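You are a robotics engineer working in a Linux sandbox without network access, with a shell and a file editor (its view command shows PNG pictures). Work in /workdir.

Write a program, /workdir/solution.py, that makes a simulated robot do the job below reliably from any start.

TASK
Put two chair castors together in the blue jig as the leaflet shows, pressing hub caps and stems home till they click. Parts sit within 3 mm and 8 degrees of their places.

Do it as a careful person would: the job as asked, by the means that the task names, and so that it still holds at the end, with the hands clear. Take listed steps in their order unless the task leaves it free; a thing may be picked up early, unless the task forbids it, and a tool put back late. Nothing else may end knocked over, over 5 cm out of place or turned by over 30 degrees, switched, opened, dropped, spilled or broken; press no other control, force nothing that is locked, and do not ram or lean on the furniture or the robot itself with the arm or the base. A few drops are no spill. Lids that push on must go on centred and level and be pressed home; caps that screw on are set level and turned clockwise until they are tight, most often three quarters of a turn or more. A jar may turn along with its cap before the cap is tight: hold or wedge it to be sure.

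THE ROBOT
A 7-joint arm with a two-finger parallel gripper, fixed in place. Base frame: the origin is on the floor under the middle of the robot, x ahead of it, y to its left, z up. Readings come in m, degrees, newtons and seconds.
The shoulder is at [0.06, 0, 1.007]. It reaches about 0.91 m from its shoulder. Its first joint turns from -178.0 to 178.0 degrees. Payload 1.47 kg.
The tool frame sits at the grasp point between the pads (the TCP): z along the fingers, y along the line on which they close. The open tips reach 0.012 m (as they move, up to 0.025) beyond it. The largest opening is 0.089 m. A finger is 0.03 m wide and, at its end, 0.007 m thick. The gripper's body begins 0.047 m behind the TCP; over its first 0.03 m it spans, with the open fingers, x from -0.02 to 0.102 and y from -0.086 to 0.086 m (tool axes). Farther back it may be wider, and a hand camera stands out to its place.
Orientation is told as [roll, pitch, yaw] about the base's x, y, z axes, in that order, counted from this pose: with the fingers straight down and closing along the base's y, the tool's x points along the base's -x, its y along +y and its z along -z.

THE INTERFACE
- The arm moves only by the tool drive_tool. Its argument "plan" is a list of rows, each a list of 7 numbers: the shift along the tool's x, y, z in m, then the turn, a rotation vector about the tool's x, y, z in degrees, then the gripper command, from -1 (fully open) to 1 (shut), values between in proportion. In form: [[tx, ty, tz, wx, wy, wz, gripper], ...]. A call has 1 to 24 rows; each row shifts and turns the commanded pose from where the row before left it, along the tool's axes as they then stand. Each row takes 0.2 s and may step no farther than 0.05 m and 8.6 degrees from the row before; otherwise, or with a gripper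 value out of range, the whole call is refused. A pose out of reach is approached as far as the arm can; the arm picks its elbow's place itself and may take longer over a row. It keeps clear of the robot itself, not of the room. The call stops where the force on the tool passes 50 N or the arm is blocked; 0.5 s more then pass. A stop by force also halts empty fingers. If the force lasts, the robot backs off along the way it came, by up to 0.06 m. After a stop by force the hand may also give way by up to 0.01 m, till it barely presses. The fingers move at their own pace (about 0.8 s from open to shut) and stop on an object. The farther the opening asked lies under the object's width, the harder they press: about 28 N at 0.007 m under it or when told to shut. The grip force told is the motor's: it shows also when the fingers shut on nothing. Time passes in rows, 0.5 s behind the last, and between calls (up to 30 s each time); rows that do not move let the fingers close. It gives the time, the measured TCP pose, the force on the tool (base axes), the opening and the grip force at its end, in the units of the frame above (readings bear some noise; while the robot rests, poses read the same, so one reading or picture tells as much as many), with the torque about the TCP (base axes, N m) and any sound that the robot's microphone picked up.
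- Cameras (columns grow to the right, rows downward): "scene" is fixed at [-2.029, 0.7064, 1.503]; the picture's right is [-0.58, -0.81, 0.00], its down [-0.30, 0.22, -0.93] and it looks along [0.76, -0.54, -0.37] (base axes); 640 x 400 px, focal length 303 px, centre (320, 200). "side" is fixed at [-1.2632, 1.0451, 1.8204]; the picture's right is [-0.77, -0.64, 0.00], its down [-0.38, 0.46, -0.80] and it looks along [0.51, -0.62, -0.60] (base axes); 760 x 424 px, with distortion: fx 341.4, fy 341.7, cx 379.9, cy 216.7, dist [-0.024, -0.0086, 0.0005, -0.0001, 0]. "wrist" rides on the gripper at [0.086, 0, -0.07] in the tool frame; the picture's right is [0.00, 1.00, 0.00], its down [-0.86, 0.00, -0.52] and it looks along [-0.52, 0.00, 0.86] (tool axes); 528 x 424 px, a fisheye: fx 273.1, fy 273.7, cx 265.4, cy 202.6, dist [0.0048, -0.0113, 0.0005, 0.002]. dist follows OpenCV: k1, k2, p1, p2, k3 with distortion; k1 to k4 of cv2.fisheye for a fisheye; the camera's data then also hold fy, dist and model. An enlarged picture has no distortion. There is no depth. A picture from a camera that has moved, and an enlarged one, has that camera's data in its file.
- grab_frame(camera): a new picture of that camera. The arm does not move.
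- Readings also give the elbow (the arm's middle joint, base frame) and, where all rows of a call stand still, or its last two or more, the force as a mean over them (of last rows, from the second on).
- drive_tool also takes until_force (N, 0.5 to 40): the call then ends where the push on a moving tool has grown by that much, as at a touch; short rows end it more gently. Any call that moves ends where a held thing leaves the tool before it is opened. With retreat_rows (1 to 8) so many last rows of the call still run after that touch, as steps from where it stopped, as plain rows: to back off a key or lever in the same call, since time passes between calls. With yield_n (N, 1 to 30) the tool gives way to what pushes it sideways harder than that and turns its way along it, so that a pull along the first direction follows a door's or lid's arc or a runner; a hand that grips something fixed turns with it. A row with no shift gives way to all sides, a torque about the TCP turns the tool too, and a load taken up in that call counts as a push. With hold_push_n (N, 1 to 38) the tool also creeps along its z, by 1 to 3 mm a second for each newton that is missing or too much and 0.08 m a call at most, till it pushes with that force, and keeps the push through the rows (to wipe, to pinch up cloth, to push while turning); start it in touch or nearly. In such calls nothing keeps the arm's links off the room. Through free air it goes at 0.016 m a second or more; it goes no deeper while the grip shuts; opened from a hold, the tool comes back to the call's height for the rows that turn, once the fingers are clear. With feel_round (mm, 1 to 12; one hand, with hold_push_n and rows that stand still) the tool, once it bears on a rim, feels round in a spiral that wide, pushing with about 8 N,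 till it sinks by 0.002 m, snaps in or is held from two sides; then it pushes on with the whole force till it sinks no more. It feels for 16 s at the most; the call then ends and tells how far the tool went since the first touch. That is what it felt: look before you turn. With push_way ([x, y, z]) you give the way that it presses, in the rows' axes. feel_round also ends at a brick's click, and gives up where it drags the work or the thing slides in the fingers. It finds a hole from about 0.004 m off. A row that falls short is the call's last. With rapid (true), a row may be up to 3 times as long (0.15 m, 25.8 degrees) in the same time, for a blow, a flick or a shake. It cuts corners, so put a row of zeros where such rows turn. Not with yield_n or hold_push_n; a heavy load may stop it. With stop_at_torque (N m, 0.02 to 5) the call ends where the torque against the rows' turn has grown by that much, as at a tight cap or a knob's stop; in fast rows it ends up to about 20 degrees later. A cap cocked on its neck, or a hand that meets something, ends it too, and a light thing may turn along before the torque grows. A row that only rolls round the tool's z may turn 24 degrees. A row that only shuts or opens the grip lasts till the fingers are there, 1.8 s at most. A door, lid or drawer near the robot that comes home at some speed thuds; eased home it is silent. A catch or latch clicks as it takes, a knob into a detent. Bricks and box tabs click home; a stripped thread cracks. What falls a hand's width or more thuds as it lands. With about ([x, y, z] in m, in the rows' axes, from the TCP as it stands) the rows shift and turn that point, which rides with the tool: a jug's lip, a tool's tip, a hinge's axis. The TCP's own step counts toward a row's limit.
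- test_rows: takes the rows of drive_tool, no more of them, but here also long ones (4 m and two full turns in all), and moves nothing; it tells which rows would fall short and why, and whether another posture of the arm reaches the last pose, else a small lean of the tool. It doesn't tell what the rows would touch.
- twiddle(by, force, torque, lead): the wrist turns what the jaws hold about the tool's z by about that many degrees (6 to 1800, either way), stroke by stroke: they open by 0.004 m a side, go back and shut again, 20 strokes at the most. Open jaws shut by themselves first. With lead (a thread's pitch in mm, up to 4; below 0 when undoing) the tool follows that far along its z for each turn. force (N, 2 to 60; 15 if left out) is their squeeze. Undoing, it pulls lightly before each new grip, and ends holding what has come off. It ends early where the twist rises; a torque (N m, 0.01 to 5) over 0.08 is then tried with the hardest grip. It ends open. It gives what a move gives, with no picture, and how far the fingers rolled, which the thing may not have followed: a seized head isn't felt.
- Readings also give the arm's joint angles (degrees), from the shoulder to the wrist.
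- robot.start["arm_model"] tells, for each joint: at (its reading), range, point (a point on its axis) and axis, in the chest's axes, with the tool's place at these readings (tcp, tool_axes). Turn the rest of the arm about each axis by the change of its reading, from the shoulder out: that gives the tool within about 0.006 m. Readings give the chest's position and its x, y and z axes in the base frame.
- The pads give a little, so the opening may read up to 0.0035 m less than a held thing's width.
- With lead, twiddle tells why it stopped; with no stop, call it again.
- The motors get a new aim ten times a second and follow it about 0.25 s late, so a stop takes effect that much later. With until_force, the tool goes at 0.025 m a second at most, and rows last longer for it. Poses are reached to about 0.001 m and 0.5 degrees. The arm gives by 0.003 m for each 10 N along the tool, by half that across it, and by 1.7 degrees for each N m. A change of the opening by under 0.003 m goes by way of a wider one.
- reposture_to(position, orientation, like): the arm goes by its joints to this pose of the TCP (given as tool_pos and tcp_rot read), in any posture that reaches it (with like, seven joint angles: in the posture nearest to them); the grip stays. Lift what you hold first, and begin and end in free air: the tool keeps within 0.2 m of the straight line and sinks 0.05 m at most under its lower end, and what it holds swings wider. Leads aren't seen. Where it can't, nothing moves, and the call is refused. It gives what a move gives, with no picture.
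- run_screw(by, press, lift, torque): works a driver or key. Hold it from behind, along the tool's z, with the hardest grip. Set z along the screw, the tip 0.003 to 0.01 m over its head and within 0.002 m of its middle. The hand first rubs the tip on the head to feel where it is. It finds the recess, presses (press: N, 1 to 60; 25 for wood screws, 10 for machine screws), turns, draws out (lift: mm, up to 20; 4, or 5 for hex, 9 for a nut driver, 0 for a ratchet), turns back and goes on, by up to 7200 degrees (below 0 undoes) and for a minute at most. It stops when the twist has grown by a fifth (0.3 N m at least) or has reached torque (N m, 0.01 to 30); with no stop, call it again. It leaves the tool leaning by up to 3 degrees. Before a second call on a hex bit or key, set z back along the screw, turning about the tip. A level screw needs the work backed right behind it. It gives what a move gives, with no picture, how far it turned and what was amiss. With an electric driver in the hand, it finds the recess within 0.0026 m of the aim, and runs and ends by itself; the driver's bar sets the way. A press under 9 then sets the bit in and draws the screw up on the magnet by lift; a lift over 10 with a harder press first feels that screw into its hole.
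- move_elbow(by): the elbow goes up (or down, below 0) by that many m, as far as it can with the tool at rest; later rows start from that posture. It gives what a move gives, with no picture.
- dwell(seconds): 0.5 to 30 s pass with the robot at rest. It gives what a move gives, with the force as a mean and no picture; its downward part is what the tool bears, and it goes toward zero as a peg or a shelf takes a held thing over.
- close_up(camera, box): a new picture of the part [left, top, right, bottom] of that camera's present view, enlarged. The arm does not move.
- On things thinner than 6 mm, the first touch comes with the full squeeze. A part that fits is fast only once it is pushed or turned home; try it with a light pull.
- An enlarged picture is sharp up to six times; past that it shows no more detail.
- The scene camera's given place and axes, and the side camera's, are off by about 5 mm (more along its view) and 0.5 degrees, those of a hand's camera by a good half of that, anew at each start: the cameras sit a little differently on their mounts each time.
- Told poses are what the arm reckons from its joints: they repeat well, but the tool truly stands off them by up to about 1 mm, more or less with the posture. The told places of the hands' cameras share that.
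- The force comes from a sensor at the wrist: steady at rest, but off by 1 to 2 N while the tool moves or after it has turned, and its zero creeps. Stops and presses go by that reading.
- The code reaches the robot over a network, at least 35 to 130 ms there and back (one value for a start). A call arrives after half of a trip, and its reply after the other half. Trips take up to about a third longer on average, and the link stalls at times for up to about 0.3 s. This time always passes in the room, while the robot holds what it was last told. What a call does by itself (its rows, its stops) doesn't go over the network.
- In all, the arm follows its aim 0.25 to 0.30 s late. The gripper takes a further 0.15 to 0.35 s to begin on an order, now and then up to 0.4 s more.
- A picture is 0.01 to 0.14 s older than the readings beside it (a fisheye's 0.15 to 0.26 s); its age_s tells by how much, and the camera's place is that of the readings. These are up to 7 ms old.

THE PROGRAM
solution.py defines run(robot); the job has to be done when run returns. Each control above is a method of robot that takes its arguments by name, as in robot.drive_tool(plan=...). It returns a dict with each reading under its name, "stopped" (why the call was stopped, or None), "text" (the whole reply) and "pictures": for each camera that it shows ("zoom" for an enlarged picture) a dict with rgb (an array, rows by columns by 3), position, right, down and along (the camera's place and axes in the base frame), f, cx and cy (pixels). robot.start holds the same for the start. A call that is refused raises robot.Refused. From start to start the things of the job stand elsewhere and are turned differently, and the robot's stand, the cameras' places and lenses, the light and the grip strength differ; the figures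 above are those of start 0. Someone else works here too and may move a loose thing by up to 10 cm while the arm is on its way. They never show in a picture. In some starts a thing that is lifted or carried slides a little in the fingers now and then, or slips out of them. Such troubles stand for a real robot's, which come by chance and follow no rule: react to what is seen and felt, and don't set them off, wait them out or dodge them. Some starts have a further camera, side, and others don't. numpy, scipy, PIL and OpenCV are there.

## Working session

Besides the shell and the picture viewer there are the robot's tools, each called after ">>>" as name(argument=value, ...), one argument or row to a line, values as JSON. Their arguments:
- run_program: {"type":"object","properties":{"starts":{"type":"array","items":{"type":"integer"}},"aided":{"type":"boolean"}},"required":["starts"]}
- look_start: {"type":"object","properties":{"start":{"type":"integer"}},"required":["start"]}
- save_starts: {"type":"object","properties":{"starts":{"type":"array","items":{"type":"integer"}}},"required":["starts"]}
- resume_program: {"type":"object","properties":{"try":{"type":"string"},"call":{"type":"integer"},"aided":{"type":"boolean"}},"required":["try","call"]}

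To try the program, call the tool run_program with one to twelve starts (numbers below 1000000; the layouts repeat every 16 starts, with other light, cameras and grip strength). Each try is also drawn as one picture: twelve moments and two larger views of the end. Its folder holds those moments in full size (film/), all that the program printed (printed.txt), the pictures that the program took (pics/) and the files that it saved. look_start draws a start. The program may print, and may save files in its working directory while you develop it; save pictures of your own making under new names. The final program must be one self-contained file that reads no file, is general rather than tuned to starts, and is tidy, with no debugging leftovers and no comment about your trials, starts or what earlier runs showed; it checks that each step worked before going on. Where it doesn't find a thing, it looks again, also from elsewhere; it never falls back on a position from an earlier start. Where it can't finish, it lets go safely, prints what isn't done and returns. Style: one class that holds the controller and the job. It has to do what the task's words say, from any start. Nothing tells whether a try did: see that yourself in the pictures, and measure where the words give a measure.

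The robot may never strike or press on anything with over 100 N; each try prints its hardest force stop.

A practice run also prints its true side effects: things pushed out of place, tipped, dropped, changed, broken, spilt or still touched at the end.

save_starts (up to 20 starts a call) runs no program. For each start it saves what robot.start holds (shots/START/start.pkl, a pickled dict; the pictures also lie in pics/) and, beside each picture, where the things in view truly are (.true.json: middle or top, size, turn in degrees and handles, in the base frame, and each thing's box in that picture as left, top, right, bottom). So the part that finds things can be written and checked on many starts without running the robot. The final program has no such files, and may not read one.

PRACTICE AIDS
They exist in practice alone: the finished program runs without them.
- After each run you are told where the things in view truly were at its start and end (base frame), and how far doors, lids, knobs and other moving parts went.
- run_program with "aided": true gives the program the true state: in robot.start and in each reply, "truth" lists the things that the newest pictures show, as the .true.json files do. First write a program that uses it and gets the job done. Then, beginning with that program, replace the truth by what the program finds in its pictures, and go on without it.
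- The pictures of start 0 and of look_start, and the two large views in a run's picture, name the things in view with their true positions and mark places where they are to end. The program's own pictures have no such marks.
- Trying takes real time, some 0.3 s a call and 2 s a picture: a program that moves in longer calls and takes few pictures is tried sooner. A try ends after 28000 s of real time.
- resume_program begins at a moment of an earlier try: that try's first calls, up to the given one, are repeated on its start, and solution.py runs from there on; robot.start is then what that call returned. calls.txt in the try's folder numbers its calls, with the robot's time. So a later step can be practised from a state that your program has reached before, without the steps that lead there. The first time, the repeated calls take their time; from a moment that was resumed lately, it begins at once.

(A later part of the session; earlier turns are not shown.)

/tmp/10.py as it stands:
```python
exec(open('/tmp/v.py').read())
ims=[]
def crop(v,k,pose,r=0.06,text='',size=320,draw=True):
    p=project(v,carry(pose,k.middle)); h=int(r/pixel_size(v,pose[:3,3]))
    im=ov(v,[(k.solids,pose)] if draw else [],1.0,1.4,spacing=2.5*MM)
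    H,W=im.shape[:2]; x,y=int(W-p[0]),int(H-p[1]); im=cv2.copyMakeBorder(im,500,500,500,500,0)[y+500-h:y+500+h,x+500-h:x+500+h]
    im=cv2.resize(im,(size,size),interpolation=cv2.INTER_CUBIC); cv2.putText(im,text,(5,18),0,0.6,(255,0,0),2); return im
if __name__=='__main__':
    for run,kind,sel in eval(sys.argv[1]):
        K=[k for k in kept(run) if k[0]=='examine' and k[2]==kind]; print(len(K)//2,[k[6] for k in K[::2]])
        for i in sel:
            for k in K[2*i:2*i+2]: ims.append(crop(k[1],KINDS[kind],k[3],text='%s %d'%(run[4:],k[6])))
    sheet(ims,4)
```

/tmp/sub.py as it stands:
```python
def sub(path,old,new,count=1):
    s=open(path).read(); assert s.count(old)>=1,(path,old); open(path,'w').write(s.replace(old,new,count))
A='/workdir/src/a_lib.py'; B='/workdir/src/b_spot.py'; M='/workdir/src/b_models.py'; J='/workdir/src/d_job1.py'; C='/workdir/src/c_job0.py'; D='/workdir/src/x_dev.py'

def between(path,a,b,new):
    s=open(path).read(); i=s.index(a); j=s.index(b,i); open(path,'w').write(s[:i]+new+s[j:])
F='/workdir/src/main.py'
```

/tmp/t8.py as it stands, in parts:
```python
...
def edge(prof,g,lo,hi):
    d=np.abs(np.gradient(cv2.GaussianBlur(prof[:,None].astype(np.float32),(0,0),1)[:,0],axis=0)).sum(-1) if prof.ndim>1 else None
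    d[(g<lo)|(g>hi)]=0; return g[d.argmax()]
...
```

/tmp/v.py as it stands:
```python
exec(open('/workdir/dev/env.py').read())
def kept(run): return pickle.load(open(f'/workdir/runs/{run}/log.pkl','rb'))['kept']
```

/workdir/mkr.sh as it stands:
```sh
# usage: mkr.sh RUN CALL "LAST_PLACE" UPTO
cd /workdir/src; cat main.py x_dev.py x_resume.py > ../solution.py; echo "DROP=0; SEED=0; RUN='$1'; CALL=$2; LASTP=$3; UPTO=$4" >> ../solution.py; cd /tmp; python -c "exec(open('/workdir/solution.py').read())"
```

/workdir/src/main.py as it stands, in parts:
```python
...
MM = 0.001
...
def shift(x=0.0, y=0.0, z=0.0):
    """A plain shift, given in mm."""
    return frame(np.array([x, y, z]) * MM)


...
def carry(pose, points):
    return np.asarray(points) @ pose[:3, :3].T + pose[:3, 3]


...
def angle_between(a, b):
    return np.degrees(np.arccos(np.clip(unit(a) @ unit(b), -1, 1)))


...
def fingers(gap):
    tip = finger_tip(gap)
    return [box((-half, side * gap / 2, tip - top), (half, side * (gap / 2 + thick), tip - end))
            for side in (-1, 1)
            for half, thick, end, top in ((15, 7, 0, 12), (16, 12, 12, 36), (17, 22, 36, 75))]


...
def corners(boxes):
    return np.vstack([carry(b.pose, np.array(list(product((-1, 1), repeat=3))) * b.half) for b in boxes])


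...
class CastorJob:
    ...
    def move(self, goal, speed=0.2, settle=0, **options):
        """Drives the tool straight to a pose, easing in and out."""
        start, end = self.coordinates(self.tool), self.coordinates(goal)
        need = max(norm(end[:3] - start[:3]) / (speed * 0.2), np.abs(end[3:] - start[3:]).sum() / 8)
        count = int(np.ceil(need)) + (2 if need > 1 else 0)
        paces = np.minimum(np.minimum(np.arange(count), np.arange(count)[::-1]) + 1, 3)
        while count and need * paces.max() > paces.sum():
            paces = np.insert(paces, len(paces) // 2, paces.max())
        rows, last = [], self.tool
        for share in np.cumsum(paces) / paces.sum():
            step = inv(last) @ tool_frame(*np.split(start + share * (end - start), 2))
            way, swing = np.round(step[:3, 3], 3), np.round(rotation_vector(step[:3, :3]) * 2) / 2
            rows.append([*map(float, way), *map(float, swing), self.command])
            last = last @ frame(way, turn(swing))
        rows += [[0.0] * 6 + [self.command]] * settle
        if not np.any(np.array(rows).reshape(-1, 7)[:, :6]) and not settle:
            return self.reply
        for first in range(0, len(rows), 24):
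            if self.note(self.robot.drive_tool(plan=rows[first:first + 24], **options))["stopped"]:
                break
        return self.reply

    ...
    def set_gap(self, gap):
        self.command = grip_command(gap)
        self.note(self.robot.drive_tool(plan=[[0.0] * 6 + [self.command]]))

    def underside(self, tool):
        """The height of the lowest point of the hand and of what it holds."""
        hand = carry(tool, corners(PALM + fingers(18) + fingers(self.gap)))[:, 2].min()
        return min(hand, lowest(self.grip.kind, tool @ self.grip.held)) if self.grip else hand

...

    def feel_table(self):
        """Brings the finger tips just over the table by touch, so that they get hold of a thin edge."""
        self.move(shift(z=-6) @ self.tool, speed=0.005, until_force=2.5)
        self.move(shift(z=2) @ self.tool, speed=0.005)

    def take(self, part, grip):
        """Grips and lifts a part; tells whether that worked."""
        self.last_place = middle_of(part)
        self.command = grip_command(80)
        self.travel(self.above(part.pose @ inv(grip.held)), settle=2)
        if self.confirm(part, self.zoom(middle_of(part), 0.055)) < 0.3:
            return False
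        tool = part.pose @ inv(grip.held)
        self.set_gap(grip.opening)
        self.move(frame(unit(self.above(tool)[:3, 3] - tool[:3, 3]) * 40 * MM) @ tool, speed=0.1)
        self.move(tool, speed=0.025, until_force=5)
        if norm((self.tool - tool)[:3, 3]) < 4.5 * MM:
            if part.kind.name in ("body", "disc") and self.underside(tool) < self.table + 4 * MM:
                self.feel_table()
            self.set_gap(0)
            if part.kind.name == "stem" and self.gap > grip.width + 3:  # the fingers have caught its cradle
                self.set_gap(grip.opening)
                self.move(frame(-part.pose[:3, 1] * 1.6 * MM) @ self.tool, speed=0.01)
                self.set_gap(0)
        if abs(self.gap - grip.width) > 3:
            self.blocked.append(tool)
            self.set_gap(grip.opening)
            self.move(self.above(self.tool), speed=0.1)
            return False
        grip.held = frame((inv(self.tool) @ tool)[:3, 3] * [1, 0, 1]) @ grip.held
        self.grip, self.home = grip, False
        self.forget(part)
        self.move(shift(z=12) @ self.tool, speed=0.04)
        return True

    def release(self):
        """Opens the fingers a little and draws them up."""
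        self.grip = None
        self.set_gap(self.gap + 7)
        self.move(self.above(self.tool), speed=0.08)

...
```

View /workdir/runs/030_start226/film.png

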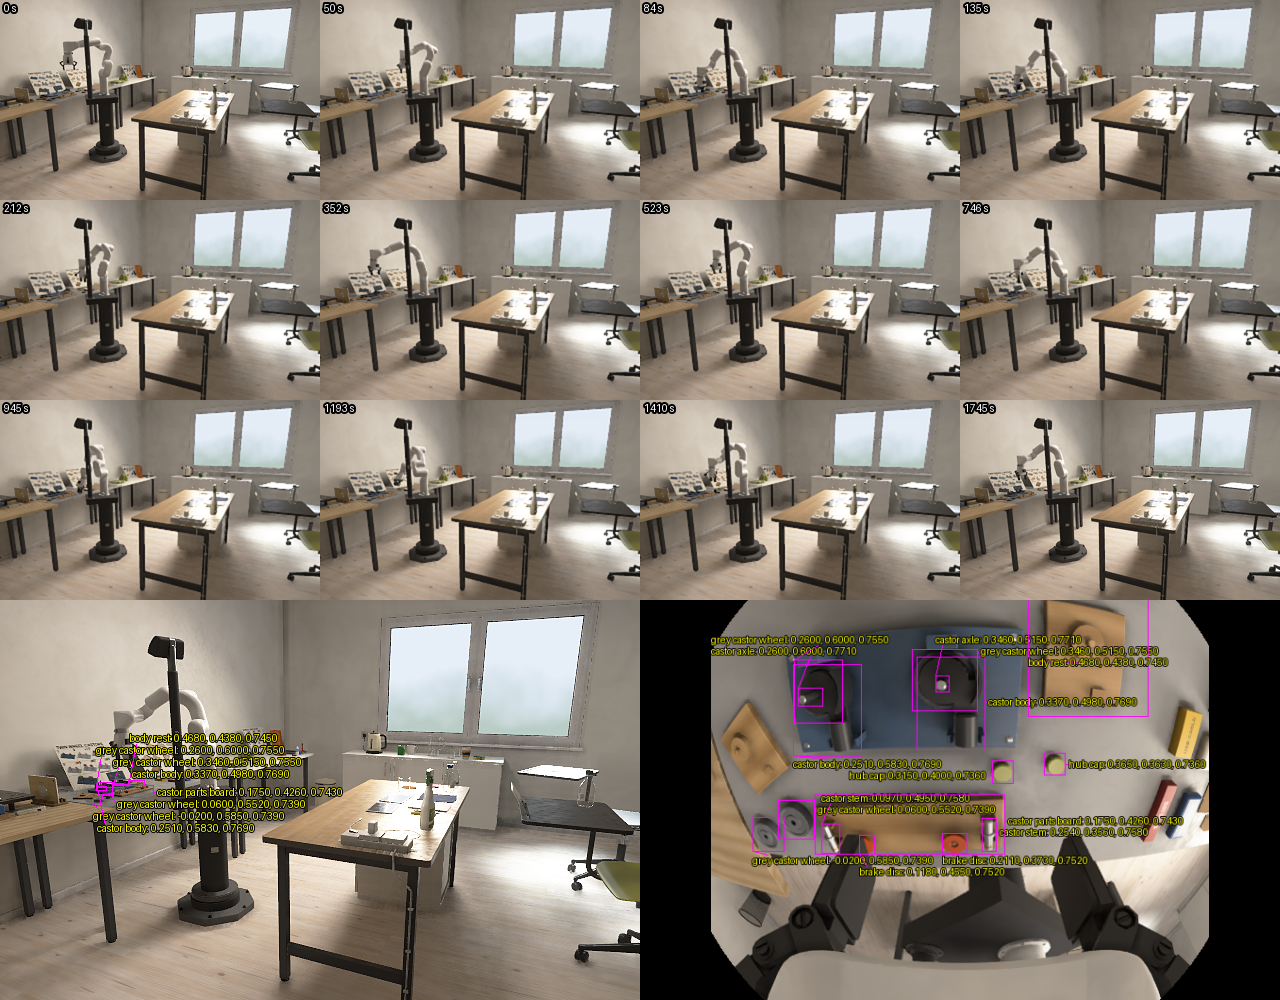

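```bash
cd /workdir && awk '$1>=414 && $1<=437 || $1>=500 && $1<=513' runs/030_start226/spy.txt | sed 's/drive_tool//; s/{.until_force.: /uf/' | cut -c1-200; ls runs/030_start226/pics | grep png | head -30 | tr '\n' ' '
```

```text
414  24 {} t 1047.9 [0.3806, 0.3235, 0.9045] [2.3, -21.5, 145.4] F [-0.2, 0.1, -0.5] gap 0.0801 J [46.5, 8.2, -10.5, 117.9, 23.0, 65.6, 58.4]   
415  6 {} t 1049.8 [0.3805, 0.3196, 0.9047] [2.5, -26.0, 111.9] F [-0.2, -0.1, -0.1] gap 0.0801 J [45.6, -0.2, -11.0, 131.0, 34.1, 51.2, 79.8]   
416  3 {} t 1051.0 [0.3817, 0.3202, 0.9036] [2.9, -26.4, 111.3] F [-0.1, 0.0, -0.5] gap 0.0801 J [45.5, 0.3, -11.1, 130.7, 34.7, 51.4, 79.8]   
418  1 {} t 1052.5 [0.3817, 0.3202, 0.9036] [2.9, -26.4, 111.3] F [-0.3, -0.1, -0.4] gap 0.0539 J [45.5, 0.3, -11.1, 130.7, 34.7, 51.4, 79.8]   
419  8 {} t 1054.7 [0.3768, 0.3185, 0.8029] [2.7, -26.7, 111.5] F [0.1, -0.2, -0.4] gap 0.0539 J [44.5, 12.2, -8.1, 134.2, 47.9, 39.6, 65.2]   
420  10 uf5} t 1057.4 [0.3767, 0.3171, 0.7631] [2.6, -26.1, 112.1] F [0.0, 0.1, 0.0] gap 0.0539 J [46.9, 18.5, -9.6, 133.3, 54.0, 36.6, 58.6]   
421  9 uf2.5} t 1059.3 [0.3761, 0.3166, 0.761] [2.6, -26.0, 112.0] F [0.0, -0.1, -0.1] gap 0.0539 J [46.8, 18.8, -9.5, 133.3, 54.4, 36.3, 58.2]   stopped in row 6: the force on the tool changed by as 
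422  5 {} t 1060.9 [0.3767, 0.3155, 0.7629] [2.6, -26.1, 112.0] F [0.1, 0.1, -0.1] gap 0.0539 J [46.7, 18.4, -9.6, 133.5, 54.0, 36.6, 58.5]   
423  1 {} t 1062.7 [0.3767, 0.3155, 0.7629] [2.6, -26.0, 112.0] F [0.1, 0.2, 0.0] gap 0.042 J [46.7, 18.4, -9.6, 133.5, 54.0, 36.6, 58.5]   
424  4 {} t 1064.1 [0.377, 0.3156, 0.7749] [2.6, -26.0, 112.0] F [0.0, 0.1, -0.4] gap 0.042 J [47.0, 16.5, -10.2, 133.7, 51.9, 37.6, 60.5]   
425  9 {} t 1067.5 [0.3776, 0.315, 0.9032] [2.6, -26.0, 112.0] F [-0.1, -0.1, -0.5] gap 0.042 J [47.0, -0.8, -12.7, 131.9, 34.0, 51.1, 79.4]   
426  24 {} t 1072.9 [0.3736, 0.3073, 0.9018] [0.9, 27.9, -122.4] F [0.1, -0.1, -0.2] gap 0.042 J [68.1, -14.8, -25.9, 154.5, 1.0, 11.7, -16.9]   
427  16 {} t 1076.8 [0.3719, 0.303, 0.9023] [0.9, 63.3, -39.4] F [0.2, -0.4, -0.1] gap 0.042 J [133.9, -61.8, -102.0, 117.9, 0.3, 67.5, -105.2]   
428 move_elbow 0 {} t 1078.4 [0.3719, 0.3029, 0.9032] [1.0, 63.2, -39.3] F [-0.4, 0.0, -0.3] gap 0.042 J [167.0, -25.7, -144.7, 115.1, 40.0, 81.4, -136.5]   
429  1 {} t 1079.3 [0.372, 0.3032, 0.8928] [-0.9, 63.3, -40.9] F [-0.2, -0.1, -0.2] gap 0.042 J [167.1, -27.4, -144.5, 115.0, 39.0, 80.3, -136.1]   
430  24 uf4} t 1084.9 [0.3724, 0.3024, 0.7811] [0.4, 63.0, -39.7] F [-0.1, 0.1, -0.1] gap 0.042 J [157.0, -50.2, -133.0, 115.0, 21.2, 63.1, -133.0]   
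431  4 uf4} t 1086.3 [0.3721, 0.3024, 0.7663] [0.3, 63.0, -39.8] F [0.1, 0.1, -0.6] gap 0.042 J [158.6, -51.6, -135.0, 114.3, 21.3, 62.2, -134.3]   
432  6 uf4} t 1088.2 [0.3718, 0.3025, 0.755] [0.4, 63.0, -39.8] F [-0.2, -0.2, -0.4] gap 0.042 J [157.0, -54.9, -133.4, 114.0, 17.8, 60.6, -132.7]   
433  1 {} t 1089.6 [0.3718, 0.3025, 0.7551] [0.4, 63.0, -39.3] F [-0.1, -0.1, -0.2] gap 0.0486 J [157.3, -55.1, -133.5, 113.6, 17.5, 61.1, -132.6]   
434  11 {} t 1092.4 [0.3716, 0.3027, 0.8937] [0.4, 62.8, -39.4] F [0.0, 0.0, 0.1] gap 0.0486 J [147.3, -38.2, -121.0, 116.5, 25.4, 72.6, -126.2]   
435  5 {} t 1094.3 [0.3714, 0.3021, 0.9901] [0.4, 62.8, -39.4] F [0.0, 0.0, -0.4] gap 0.0889 J [139.6, -28.9, -112.2, 112.7, 31.1, 83.2, -121.0]   
436  22 {} t 1099.6 [0.2485, 0.3442, 0.9906] [0.2, 0.1, -134.9] F [0.4, 0.0, -0.2] gap 0.0889 J [50.5, -15.9, 9.8, 129.2, 2.7, 66.5, 13.8]   
437  4 {} t 1101.0 [0.2482, 0.3429, 0.9907] [0.2, 0.1, -134.9] F [0.4, 0.1, -0.2] gap 0.0889 J [50.5, -16.2, 9.8, 129.4, 2.8, 66.5, 13.7]   
500  4 {} t 1317.5 [0.3667, 0.3051, 0.8482] [0.5, 35.6, -37.7] F [-0.1, -0.3, -0.7] gap 0.042 J [4.2, 14.2, 26.8, 125.3, 31.3, 59.7, -131.5]   
501  4 {} t 1318.9 [0.369, 0.3045, 0.8481] [0.3, 45.0, -39.1] F [0.0, -0.3, -0.6] gap 0.042 J [0.9, 19.3, 26.4, 122.0, 35.8, 65.7, -135.8]   
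502  4 {} t 1320.4 [0.3686, 0.3049, 0.8751] [1.0, 45.0, -38.0] F [-0.2, -0.2, -0.6] gap 0.042 J [0.2, 16.0, 26.8, 121.3, 36.2, 69.3, -135.0]   
503  4 {} t 1321.8 [0.37, 0.3033, 0.8754] [0.0, 54.1, -39.9] F [0.0, -0.4, -0.7] gap 0.042 J [-2.4, 21.2, 26.4, 118.4, 39.5, 75.1, -137.5]   
504  1 {} t 1322.6 [0.3693, 0.3035, 0.8933] [0.8, 54.2, -38.7] F [0.0, -0.1, -0.6] gap 0.042 J [-2.9, 19.2, 26.7, 117.8, 39.7, 77.3, -137.0]   
505  4 {} t 1324.1 [0.3713, 0.3041, 0.8928] [0.6, 63.3, -39.9] F [0.3, -0.2, -0.4] gap 0.042 J [-5.1, 25.0, 26.6, 115.1, 42.8, 82.3, -139.2]   
506 move_elbow 0 {} t 1325.0 [0.3711, 0.3041, 0.8928] [0.5, 63.2, -39.9] F [0.1, -0.3, -0.6] gap 0.042 J [-5.1, 25.0, 26.6, 115.1, 42.8, 82.4, -139.2]   
507  1 {} t 1325.8 [0.3712, 0.3025, 0.8929] [0.6, 63.2, -39.4] F [-0.1, -0.1, -0.3] gap 0.042 J [-5.1, 25.2, 26.5, 114.8, 42.3, 82.8, -139.3]   
508  24 uf4} t 1331.4 [0.3712, 0.3028, 0.7804] [0.6, 63.2, -39.4] F [0.1, 0.0, -0.2] gap 0.042 J [-2.3, 40.2, 24.3, 113.3, 39.2, 71.6, -146.0]   
509  4 uf4} t 1332.9 [0.3706, 0.303, 0.7659] [-0.5, 63.1, -40.3] F [0.2, 0.0, -0.1] gap 0.042 J [-1.8, 42.3, 23.9, 112.7, 38.7, 70.4, -146.3]   
510  6 uf4} t 1334.7 [0.3711, 0.3034, 0.755] [-0.5, 63.1, -40.3] F [0.0, 0.0, -0.3] gap 0.042 J [-1.5, 44.0, 23.7, 112.0, 38.4, 69.6, -146.8]   
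511  1 {} t 1336.0 [0.371, 0.3034, 0.755] [-0.5, 63.1, -40.3] F [0.0, 0.0, 0.0] gap 0.0486 J [-1.5, 44.0, 23.7, 112.0, 38.4, 69.6, -146.7]   
512  11 {} t 1338.8 [0.3717, 0.3049, 0.8924] [-0.5, 63.0, -40.3] F [-0.2, 0.0, -0.4] gap 0.0486 J [-4.9, 25.4, 26.7, 114.5, 42.1, 82.5, -138.5]   
513  5 {} t 1340.6 [0.3721, 0.3055, 0.9918] [-0.6, 63.2, -40.7] F [0.1, -0.2, -0.1] gap 0.0889 J [-7.5, 15.6, 28.2, 110.6, 45.2, 93.5, -131.1]   
461_zoom.png 465_zoom.png 466_zoom.png 469_zoom.png 474_zoom.png 496_zoom.png 500_zoom.png 501_zoom.png 504_zoom.png 507_zoom.png 536_zoom.png 540_zoom.png 541_zoom.png 544_zoom.png 547_zoom.png 579_zoom.png 583_zoom.png 584_zoom.png 588_zoom.png 593_zoom.png 609_zoom.png 613_zoom.png 614_zoom.png 618_zoom.png 621_zoom.png 633_zoom.png 634_zoom.png 638_zoom.png 642_zoom.png 661_zoom.png 
```

```bash
cd /workdir && awk '$1>=553 && $1<=566 || $1>=612 && $1<=621' runs/030_start226/spy.txt | sed 's/drive_tool//; s/{.until_force.: /uf/; s/J \[.*\]//' | cut -c1-200; python /tmp/10.py "[('030_start226','body',[3,4,5,6])]"
```

```text
553  4 {} t 1525.5 [0.3112, 0.3459, 0.8675] [0.0, 0.1, -59.4] F [-0.3, 0.2, -0.1] gap 0.0889    
555  10 {} t 1534.9 [0.3024, 0.3438, 0.868] [12.0, 0.4, -110.6] F [-0.2, 0.2, -0.3] gap 0.0801    
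556  3 {} t 1536.2 [0.3025, 0.3422, 0.8448] [12.0, 0.4, -110.6] F [-0.2, 0.1, 0.1] gap 0.0801    
558  1 {} t 1537.9 [0.3025, 0.3422, 0.8449] [12.0, 0.4, -110.6] F [-0.2, 0.2, -0.1] gap 0.0588    
559  5 {} t 1539.5 [0.3119, 0.3391, 0.8005] [12.0, 0.7, -111.1] F [-0.1, 0.1, -0.1] gap 0.0588    
560  11 uf5} t 1542.4 [0.3194, 0.3366, 0.7632] [11.9, -0.1, -110.6] F [0.6, -0.9, 0.1] gap 0.0588    stopped in row 11: the force on the tool changed by as much as was ask
561  9 uf2.5} t 1544.0 [0.3196, 0.3365, 0.7629] [11.9, 0.0, -110.6] F [0.5, -0.5, 0.0] gap 0.0588    stopped in row 5: the force on the tool changed by as much as was aske
562  5 {} t 1545.6 [0.3194, 0.3366, 0.7653] [11.9, 0.0, -110.7] F [0.0, -0.1, -0.3] gap 0.0588    
563  1 {} t 1547.5 [0.3204, 0.3377, 0.7692] [11.6, 0.0, -110.8] F [0.9, -0.9, 4.5] gap 0.0077    stopped in row 1: the held thing left the tool; the commanded pose is 
564  1 {} t 1549.9 [0.3203, 0.3373, 0.7697] [11.5, 0.0, -110.7] F [0.0, 0.0, -0.2] gap 0.0592    
565  6 {} t 1551.8 [0.3047, 0.344, 0.8451] [11.5, 0.1, -110.6] F [0.0, -0.2, -0.3] gap 0.0592    
566  1 {} t 1553.2 [0.3045, 0.3435, 0.8832] [11.5, 0.1, -110.7] F [0.1, -0.1, -0.1] gap 0.0889    
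612  1 {} t 1715.5 [0.3333, 0.3382, 0.7591] [11.5, 0.4, -139.4] F [-0.1, 0.0, 0.1] gap 0.0532    
613  4 {} t 1716.9 [0.3324, 0.3384, 0.7708] [11.5, 0.4, -139.3] F [-0.1, 0.1, -0.4] gap 0.0532    
614  4 {} t 1718.5 [0.3318, 0.3385, 0.8029] [11.5, 0.4, -139.3] F [-0.2, 0.3, -0.3] gap 0.0532    
615  6 {} t 1720.3 [0.3396, 0.4155, 0.8018] [6.8, -0.8, -137.7] F [0.0, 0.0, -0.4] gap 0.0532    
616  1 {} t 1721.1 [0.3402, 0.4162, 0.8101] [5.9, -1.3, -137.1] F [0.0, -0.2, -0.6] gap 0.0532    
617  5 {} t 1722.8 [0.3454, 0.4669, 0.8094] [2.7, -2.6, -136.2] F [-0.1, -0.1, -0.6] gap 0.0532    
618  4 {} t 1724.2 [0.3446, 0.4681, 0.837] [3.1, -2.2, -136.2] F [0.0, -0.1, -0.6] gap 0.0532    
619  5 {} t 1725.8 [0.3489, 0.5115, 0.8363] [0.0, -3.0, -134.8] F [0.1, -0.2, -0.8] gap 0.0532    
620  3 {} t 1727.1 [0.3495, 0.5094, 0.8364] [0.0, -3.0, -134.8] F [-0.2, 0.1, -0.5] gap 0.0532    
7 [412, 445, 483, 525, 554, 573, 603]
```

View /tmp/a.png

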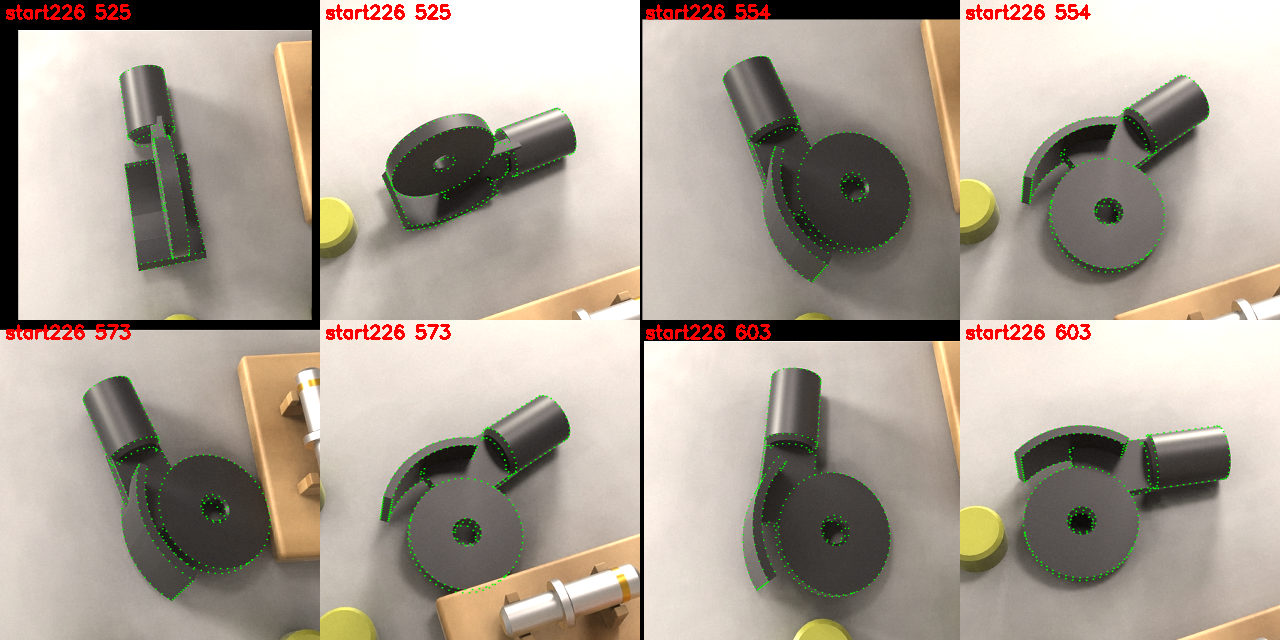

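```bash
cd /workdir && python - <<'E'
exec(open('/tmp/sub.py').read())
between(F,"    def feel_table(self):","    def take(self, part, grip):",'''    def feel_table(self):
        """Brings the finger tips just over the table by touch, so that they get hold of a thin edge.
        Tells whether it was the table that they met."""
        self.move(shift(z=-6) @ self.tool, speed=0.005, until_force=2.5)
        met = carry(self.tool, corners(fingers(self.gap)))[:, 2].min()
        self.move(shift(z=2) @ self.tool, speed=0.005)
        return met < self.table + 3 * MM

''')
sub(F,'''        if norm((self.tool - tool)[:3, 3]) < 4.5 * MM:
            if part.kind.name in ("body", "disc") and self.underside(tool) < self.table + 4 * MM:
                self.feel_table()
            self.set_gap(0)
''','''        tips = carry(tool, corners(fingers(grip.width)))[:, 2].min()
        thin = part.kind.name in ("body", "disc") and tips < self.table + 2.5 * MM
        if norm((self.tool - tool)[:3, 3]) < 4.5 * MM and (not thin or self.feel_table()):
            self.set_gap(0)
''')
sub(F,'''        """Opens the fingers a little and draws them up."""
        self.grip = None
        self.set_gap(self.gap + 7)
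''','''        """Opens the fingers a little and draws them up, or first back if the part is to topple their way."""
        self.grip = None
        self.set_gap(self.gap + 7)
        if angle_between(self.tool[:3, 2], -Z) > 55:
            self.move(self.tool @ shift(z=-75), speed=0.05)
''')
E
grep -n "corners(fingers" src/main.py; bash mkr.sh 028_start226 399 "(220,-100,0)" 6
```

```text
1106:        tips = carry(inv(self.jig) @ tool, corners(fingers(kind.width)))
1239:        met = carry(self.tool, corners(fingers(self.gap)))[:, 2].min()
1254:        tips = carry(tool, corners(fingers(grip.width)))[:, 2].min()
```

>>> resume_program(
  try="028_start226",
  call=399,
)

```text
start 226: the program ran to its end; ended at 1903 s after 278 calls; force stops 0; side effects: none; picture: runs/031_start226/film.png
truly, at the start (base frame, m): castor axle middle [0.231, 0.708, 0.759], turned 75.0 degrees; grey castor wheel middle [0.06, 0.552, 0.739], turned -45.0 degrees; grey castor wheel middle [-0.02, 0.585, 0.739], turned -148.0 degrees; castor body middle [0.107, 0.656, 0.757], turned -18.0 degrees; brake disc middle [0.121, 0.453, 0.752], turned -42.0 degrees; castor axle middle [0.244, 0.467, 0.759], turned -60.0 degrees; grey castor wheel middle [0.343, 0.224, 0.739], turned 7.0 degrees; grey castor wheel middle [0.444, 0.302, 0.739], turned -120.0 degrees; castor body middle [0.464, 0.434, 0.757], turned -43.0 degrees; brake disc middle [0.214, 0.371, 0.752], turned -42.0 degrees; hub cap middle [0.365, 0.363, 0.736], turned -46.0 degrees; castor stem middle [0.1, 0.494, 0.758], turned -42.0 degrees; hub cap middle [0.315, 0.4, 0.736], turned 167.0 degrees; castor stem middle [0.256, 0.354, 0.758], turned -42.0 degrees; castor parts board middle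 [0.178, 0.424, 0.743], turned -42.0 degrees
truly, at the end (base frame, m): castor axle middle [0.346, 0.515, 0.771], turned 75.0 degrees; grey castor wheel middle [0.06, 0.552, 0.739], turned -45.0 degrees; grey castor wheel middle [-0.02, 0.585, 0.739], turned -148.0 degrees; castor body middle [0.336, 0.498, 0.769], turned -46.0 degrees; brake disc middle [0.121, 0.453, 0.752], turned -42.0 degrees; castor axle middle [0.26, 0.6, 0.771], turned -60.0 degrees; grey castor wheel middle [0.346, 0.514, 0.755], turned -74.0 degrees; grey castor wheel middle [0.26, 0.6, 0.755], turned 148.0 degrees; castor body middle [0.251, 0.583, 0.769], turned -45.0 degrees; brake disc middle [0.214, 0.371, 0.752], turned -42.0 degrees; hub cap middle [0.363, 0.37, 0.736], turned -43.0 degrees; castor stem middle [0.1, 0.494, 0.758], turned -42.0 degrees; hub cap middle [0.315, 0.4, 0.736], turned 167.0 degrees; castor stem middle [0.256, 0.354, 0.758], turned -42.0 degrees; castor parts board middle [0.178, 0.424, 0.743], turned -42.0 degrees; body rest middle [0.468, 0.438, 0.745], turned -43.0 degrees
truly, parts that move: kit box inner wall turns from 90 (shut) to 0 (open) degrees: 0 at the start, 0 to 0 on the way, 0 at the end
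Both castors are put together, with caps and stems clicked home.
[0, 0, 0, 0, 0, 7]
```

```bash
cd /workdir && grep -v confirm runs/031_start226/log.txt | cut -c1-150;  awk '$1>=423 && $1<=437' runs/031_start226/spy.txt | sed 's/drive_tool//; s/{.until_force.: /uf/' | cut -c1-200
```

```text
body 1 t=963 call 399
   examine body [ 210.1 -108.8   -3.6] merit 0.90>0.84 tilt 162 low 0.0
   seek body found 76s
   grip None
   turn -45.4 tilt 26
   take True gap 42.0
   laid down [ 200.  -140.    24.3]
body 2 t=1096 call 433
   examine body [ 185.6 -128.2   -3.9] merit 0.73>0.69 tilt 162 low 0.0
   seek body found 75s
   grip None
   turn -54.3 tilt 19
   take True gap 42.0
   laid down [ 200.  -140.    23.4]
body 3 t=1227 call 471
   examine body [ 201.7 -121.1   -3.9] merit 0.75>0.71 tilt 162 low 0.0
   seek body found 79s
   grip None
   turn -54.4 tilt 19
   take True gap 42.0
   laid down [ 200.  -140.    24.6]
body 4 t=1359 call 507
   examine body [ 202.2 -121.3   -3.7] merit 0.75>0.73 tilt 162 low 0.0
   seek body found 79s
   grip None
   turn -54.4 tilt 19
   take True gap 42.0
   laid down [ 200. -140.   24.]
body 5 t=1492 call 545
   examine body [ 189.8 -124.7   -3.7] merit 0.91>0.80 tilt 162 low 0.0
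   seek body found 75s
   grip None
   turn -56.9 tilt 32
   take True gap 21.7
   laid down [ 180.  -140.    28.5]
body 6 t=1624 call 587
   examine body [183.6 -82.    1.5] merit 0.74>0.73 tilt 172 low 0.0
   seek body found 77s
   grip None
   turn -54.1 tilt 31
   take True gap 20.6
   laid down [ 180.  -140.    29.8]
body 7 t=1762 call 627
   examine body [ 178.1 -127.1   42. ] merit 0.93>0.98 tilt 90 low 0.0
   seek body found 70s
   grip -15.3 tilt 63 open 12
   take True gap 53.2
   hold [-0.3 -0.1  0. ] [-0.   0.2 -0.8] q 0.74 gap 53.2
   left 8.4 of 36 [0.0, -0.1, -0.3]
   proud 0.7 [-0.4  0.5  0.7] m 0.76
423  9 {} t 1068.8 [0.3763, 0.3184, 0.9035] [2.6, -25.9, 111.9] F [0.2, 0.1, -0.4] gap 0.042 J [42.1, -0.8, -7.2, 131.8, 34.0, 50.9, 80.1]   
424  24 {} t 1074.3 [0.3738, 0.3082, 0.902] [1.2, 27.8, -122.7] F [0.2, 0.0, -0.2] gap 0.0416 J [64.3, -14.2, -21.4, 154.3, 3.2, 11.8, -17.8]   
425  16 {} t 1078.1 [0.3735, 0.3018, 0.9027] [-0.5, 63.1, -40.3] F [-0.1, -0.4, -0.2] gap 0.0416 J [135.3, -58.0, -104.1, 117.1, 4.1, 68.5, -107.9]   
426 move_elbow 0 {} t 1079.6 [0.3739, 0.302, 0.9031] [-0.4, 63.0, -40.3] F [-0.6, -0.2, -0.4] gap 0.0416 J [162.3, -27.8, -139.2, 114.7, 37.0, 80.2, -134.0]   
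427  1 {} t 1080.5 [0.3721, 0.3013, 0.8976] [-0.5, 63.1, -40.4] F [-0.4, -0.1, 0.0] gap 0.0416 J [162.1, -28.3, -139.0, 115.2, 36.7, 79.4, -134.3]   
428  24 uf4} t 1086.1 [0.3719, 0.302, 0.7855] [-0.5, 63.1, -40.4] F [0.0, -0.1, -0.3] gap 0.0416 J [156.6, -50.0, -132.5, 115.0, 20.9, 63.7, -132.2]   
429  5 uf4} t 1087.7 [0.3732, 0.3019, 0.7671] [-0.5, 63.0, -40.4] F [0.0, 0.0, -0.4] gap 0.0416 J [157.4, -52.7, -133.6, 114.0, 19.4, 62.3, -132.6]   
430  7 uf4} t 1089.8 [0.373, 0.3017, 0.7543] [-0.5, 63.0, -40.4] F [0.1, -0.1, -0.2] gap 0.0416 J [157.9, -54.6, -134.3, 113.4, 18.5, 61.3, -133.0]   
431  1 {} t 1091.2 [0.373, 0.3017, 0.7545] [-0.5, 63.0, -40.4] F [0.3, -0.2, 0.0] gap 0.0486 J [157.9, -54.6, -134.3, 113.4, 18.5, 61.4, -132.9]   
432  10 {} t 1093.9 [0.4239, 0.2595, 0.7883] [-0.5, 63.0, -40.4] F [0.0, -0.1, -0.1] gap 0.0486 J [155.4, -52.9, -135.7, 104.9, 16.9, 72.9, -132.1]   
433  10 {} t 1096.5 [0.4238, 0.2592, 0.9076] [-0.5, 63.0, -40.4] F [0.0, 0.1, 0.0] gap 0.0486 J [149.0, -39.8, -127.8, 105.6, 23.0, 82.9, -126.5]   
434  5 {} t 1098.4 [0.4246, 0.2591, 0.9906] [-0.4, 62.9, -40.4] F [0.3, -0.2, 0.0] gap 0.0889 J [145.7, -32.5, -123.7, 101.8, 27.9, 91.5, -122.1]   
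435  22 {} t 1103.8 [0.2484, 0.3438, 0.9909] [0.0, 0.1, -135.1] F [0.7, 0.2, -0.6] gap 0.0889 J [52.6, -16.0, 7.9, 129.3, 2.4, 66.4, 14.3]   
436  4 {} t 1105.2 [0.2474, 0.3429, 0.9912] [0.0, 0.1, -135.0] F [0.6, 0.1, -0.2] gap 0.0889 J [52.6, -16.3, 7.9, 129.5, 2.4, 66.4, 14.3]   
```

```bash
cd /workdir && sed -n 428,436p runs/031_start226/calls.txt; cat > solution.py <<'E'
import numpy as np, cv2
def run(robot):
    ims=[]
    def snap():
        ims.append(robot.grab_frame(camera='wrist')['pictures']['wrist']['rgb'])
    print(robot.start['tool_pos'],robot.start['finger_gap'])
    snap()
    r=robot.drive_tool(plan=[[0,0,0,0,0,0,(44.4-49)/44.6]]); snap()
    for i in range(4):
        r=robot.drive_tool(plan=[[0,0,-0.01,0,0,0,(44.4-49)/44.6]]*2); snap()
    cv2.imwrite('rel.png',np.vstack([np.hstack([i[60:,60:470] for i in ims[k:k+3]]) for k in (0,3)])[...,::-1])
E
```

```text
428 1080.5 s drive_tool
429 1086.1 s drive_tool
430 1087.7 s drive_tool
431 1089.8 s drive_tool
432 1091.2 s drive_tool
433 1093.9 s drive_tool
434 1096.5 s drive_tool
435 1098.4 s drive_tool
436 1103.8 s drive_tool
```

>>> resume_program(
  try="031_start226",
  call=430,
)

```text
start 226: the program ran to its end; ended at 1094 s after 11 calls; force stops 0; side effects: none; picture: runs/032_start226/film.png
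truly, at the start (base frame, m): castor axle middle [0.231, 0.708, 0.759], turned 75.0 degrees; grey castor wheel middle [0.06, 0.552, 0.739], turned -45.0 degrees; grey castor wheel middle [-0.02, 0.585, 0.739], turned -148.0 degrees; castor body middle [0.107, 0.656, 0.757], turned -18.0 degrees; brake disc middle [0.121, 0.453, 0.752], turned -42.0 degrees; castor axle middle [0.244, 0.467, 0.759], turned -60.0 degrees; grey castor wheel middle [0.343, 0.224, 0.739], turned 7.0 degrees; grey castor wheel middle [0.444, 0.302, 0.739], turned -120.0 degrees; castor body middle [0.464, 0.434, 0.757], turned -43.0 degrees; brake disc middle [0.214, 0.371, 0.752], turned -42.0 degrees; hub cap middle [0.365, 0.363, 0.736], turned -46.0 degrees; castor stem middle [0.1, 0.494, 0.758], turned -42.0 degrees; hub cap middle [0.315, 0.4, 0.736], turned 167.0 degrees; castor stem middle [0.256, 0.354, 0.758], turned -42.0 degrees; castor parts board middle [0.178, 0.424, 0.743], turned -42.0 degrees
truly, at the end (base frame, m): castor axle middle [0.345, 0.515, 0.771], turned 75.0 degrees; grey castor wheel middle [0.06, 0.552, 0.739], turned -45.0 degrees; grey castor wheel middle [-0.02, 0.585, 0.739], turned -148.0 degrees; castor body middle [0.315, 0.3, 0.738], turned 132.0 degrees; brake disc middle [0.121, 0.453, 0.752], turned -42.0 degrees; castor axle middle [0.26, 0.6, 0.771], turned -60.0 degrees; grey castor wheel middle [0.345, 0.514, 0.755], turned -74.0 degrees; grey castor wheel middle [0.26, 0.6, 0.755], turned 148.0 degrees; castor body middle [0.251, 0.583, 0.769], turned -45.0 degrees; brake disc middle [0.214, 0.371, 0.752], turned -42.0 degrees; hub cap middle [0.365, 0.363, 0.736], turned -46.0 degrees; castor stem middle [0.1, 0.494, 0.758], turned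 -42.0 degrees; hub cap middle [0.315, 0.4, 0.736], turned 167.0 degrees; castor stem middle [0.256, 0.354, 0.758], turned -42.0 degrees; stylus box middle [0.453, 0.174, 0.738], turned -45.0 degrees; cable box middle [0.544, 0.266, 0.739], turned -45.0 degrees
truly, parts that move: kit box inner wall turns from 90 (shut) to 0 (open) degrees: 0 at the start, 0 to 0 on the way, 0 at the end
[0.373, 0.3018, 0.7668] 0.042
```

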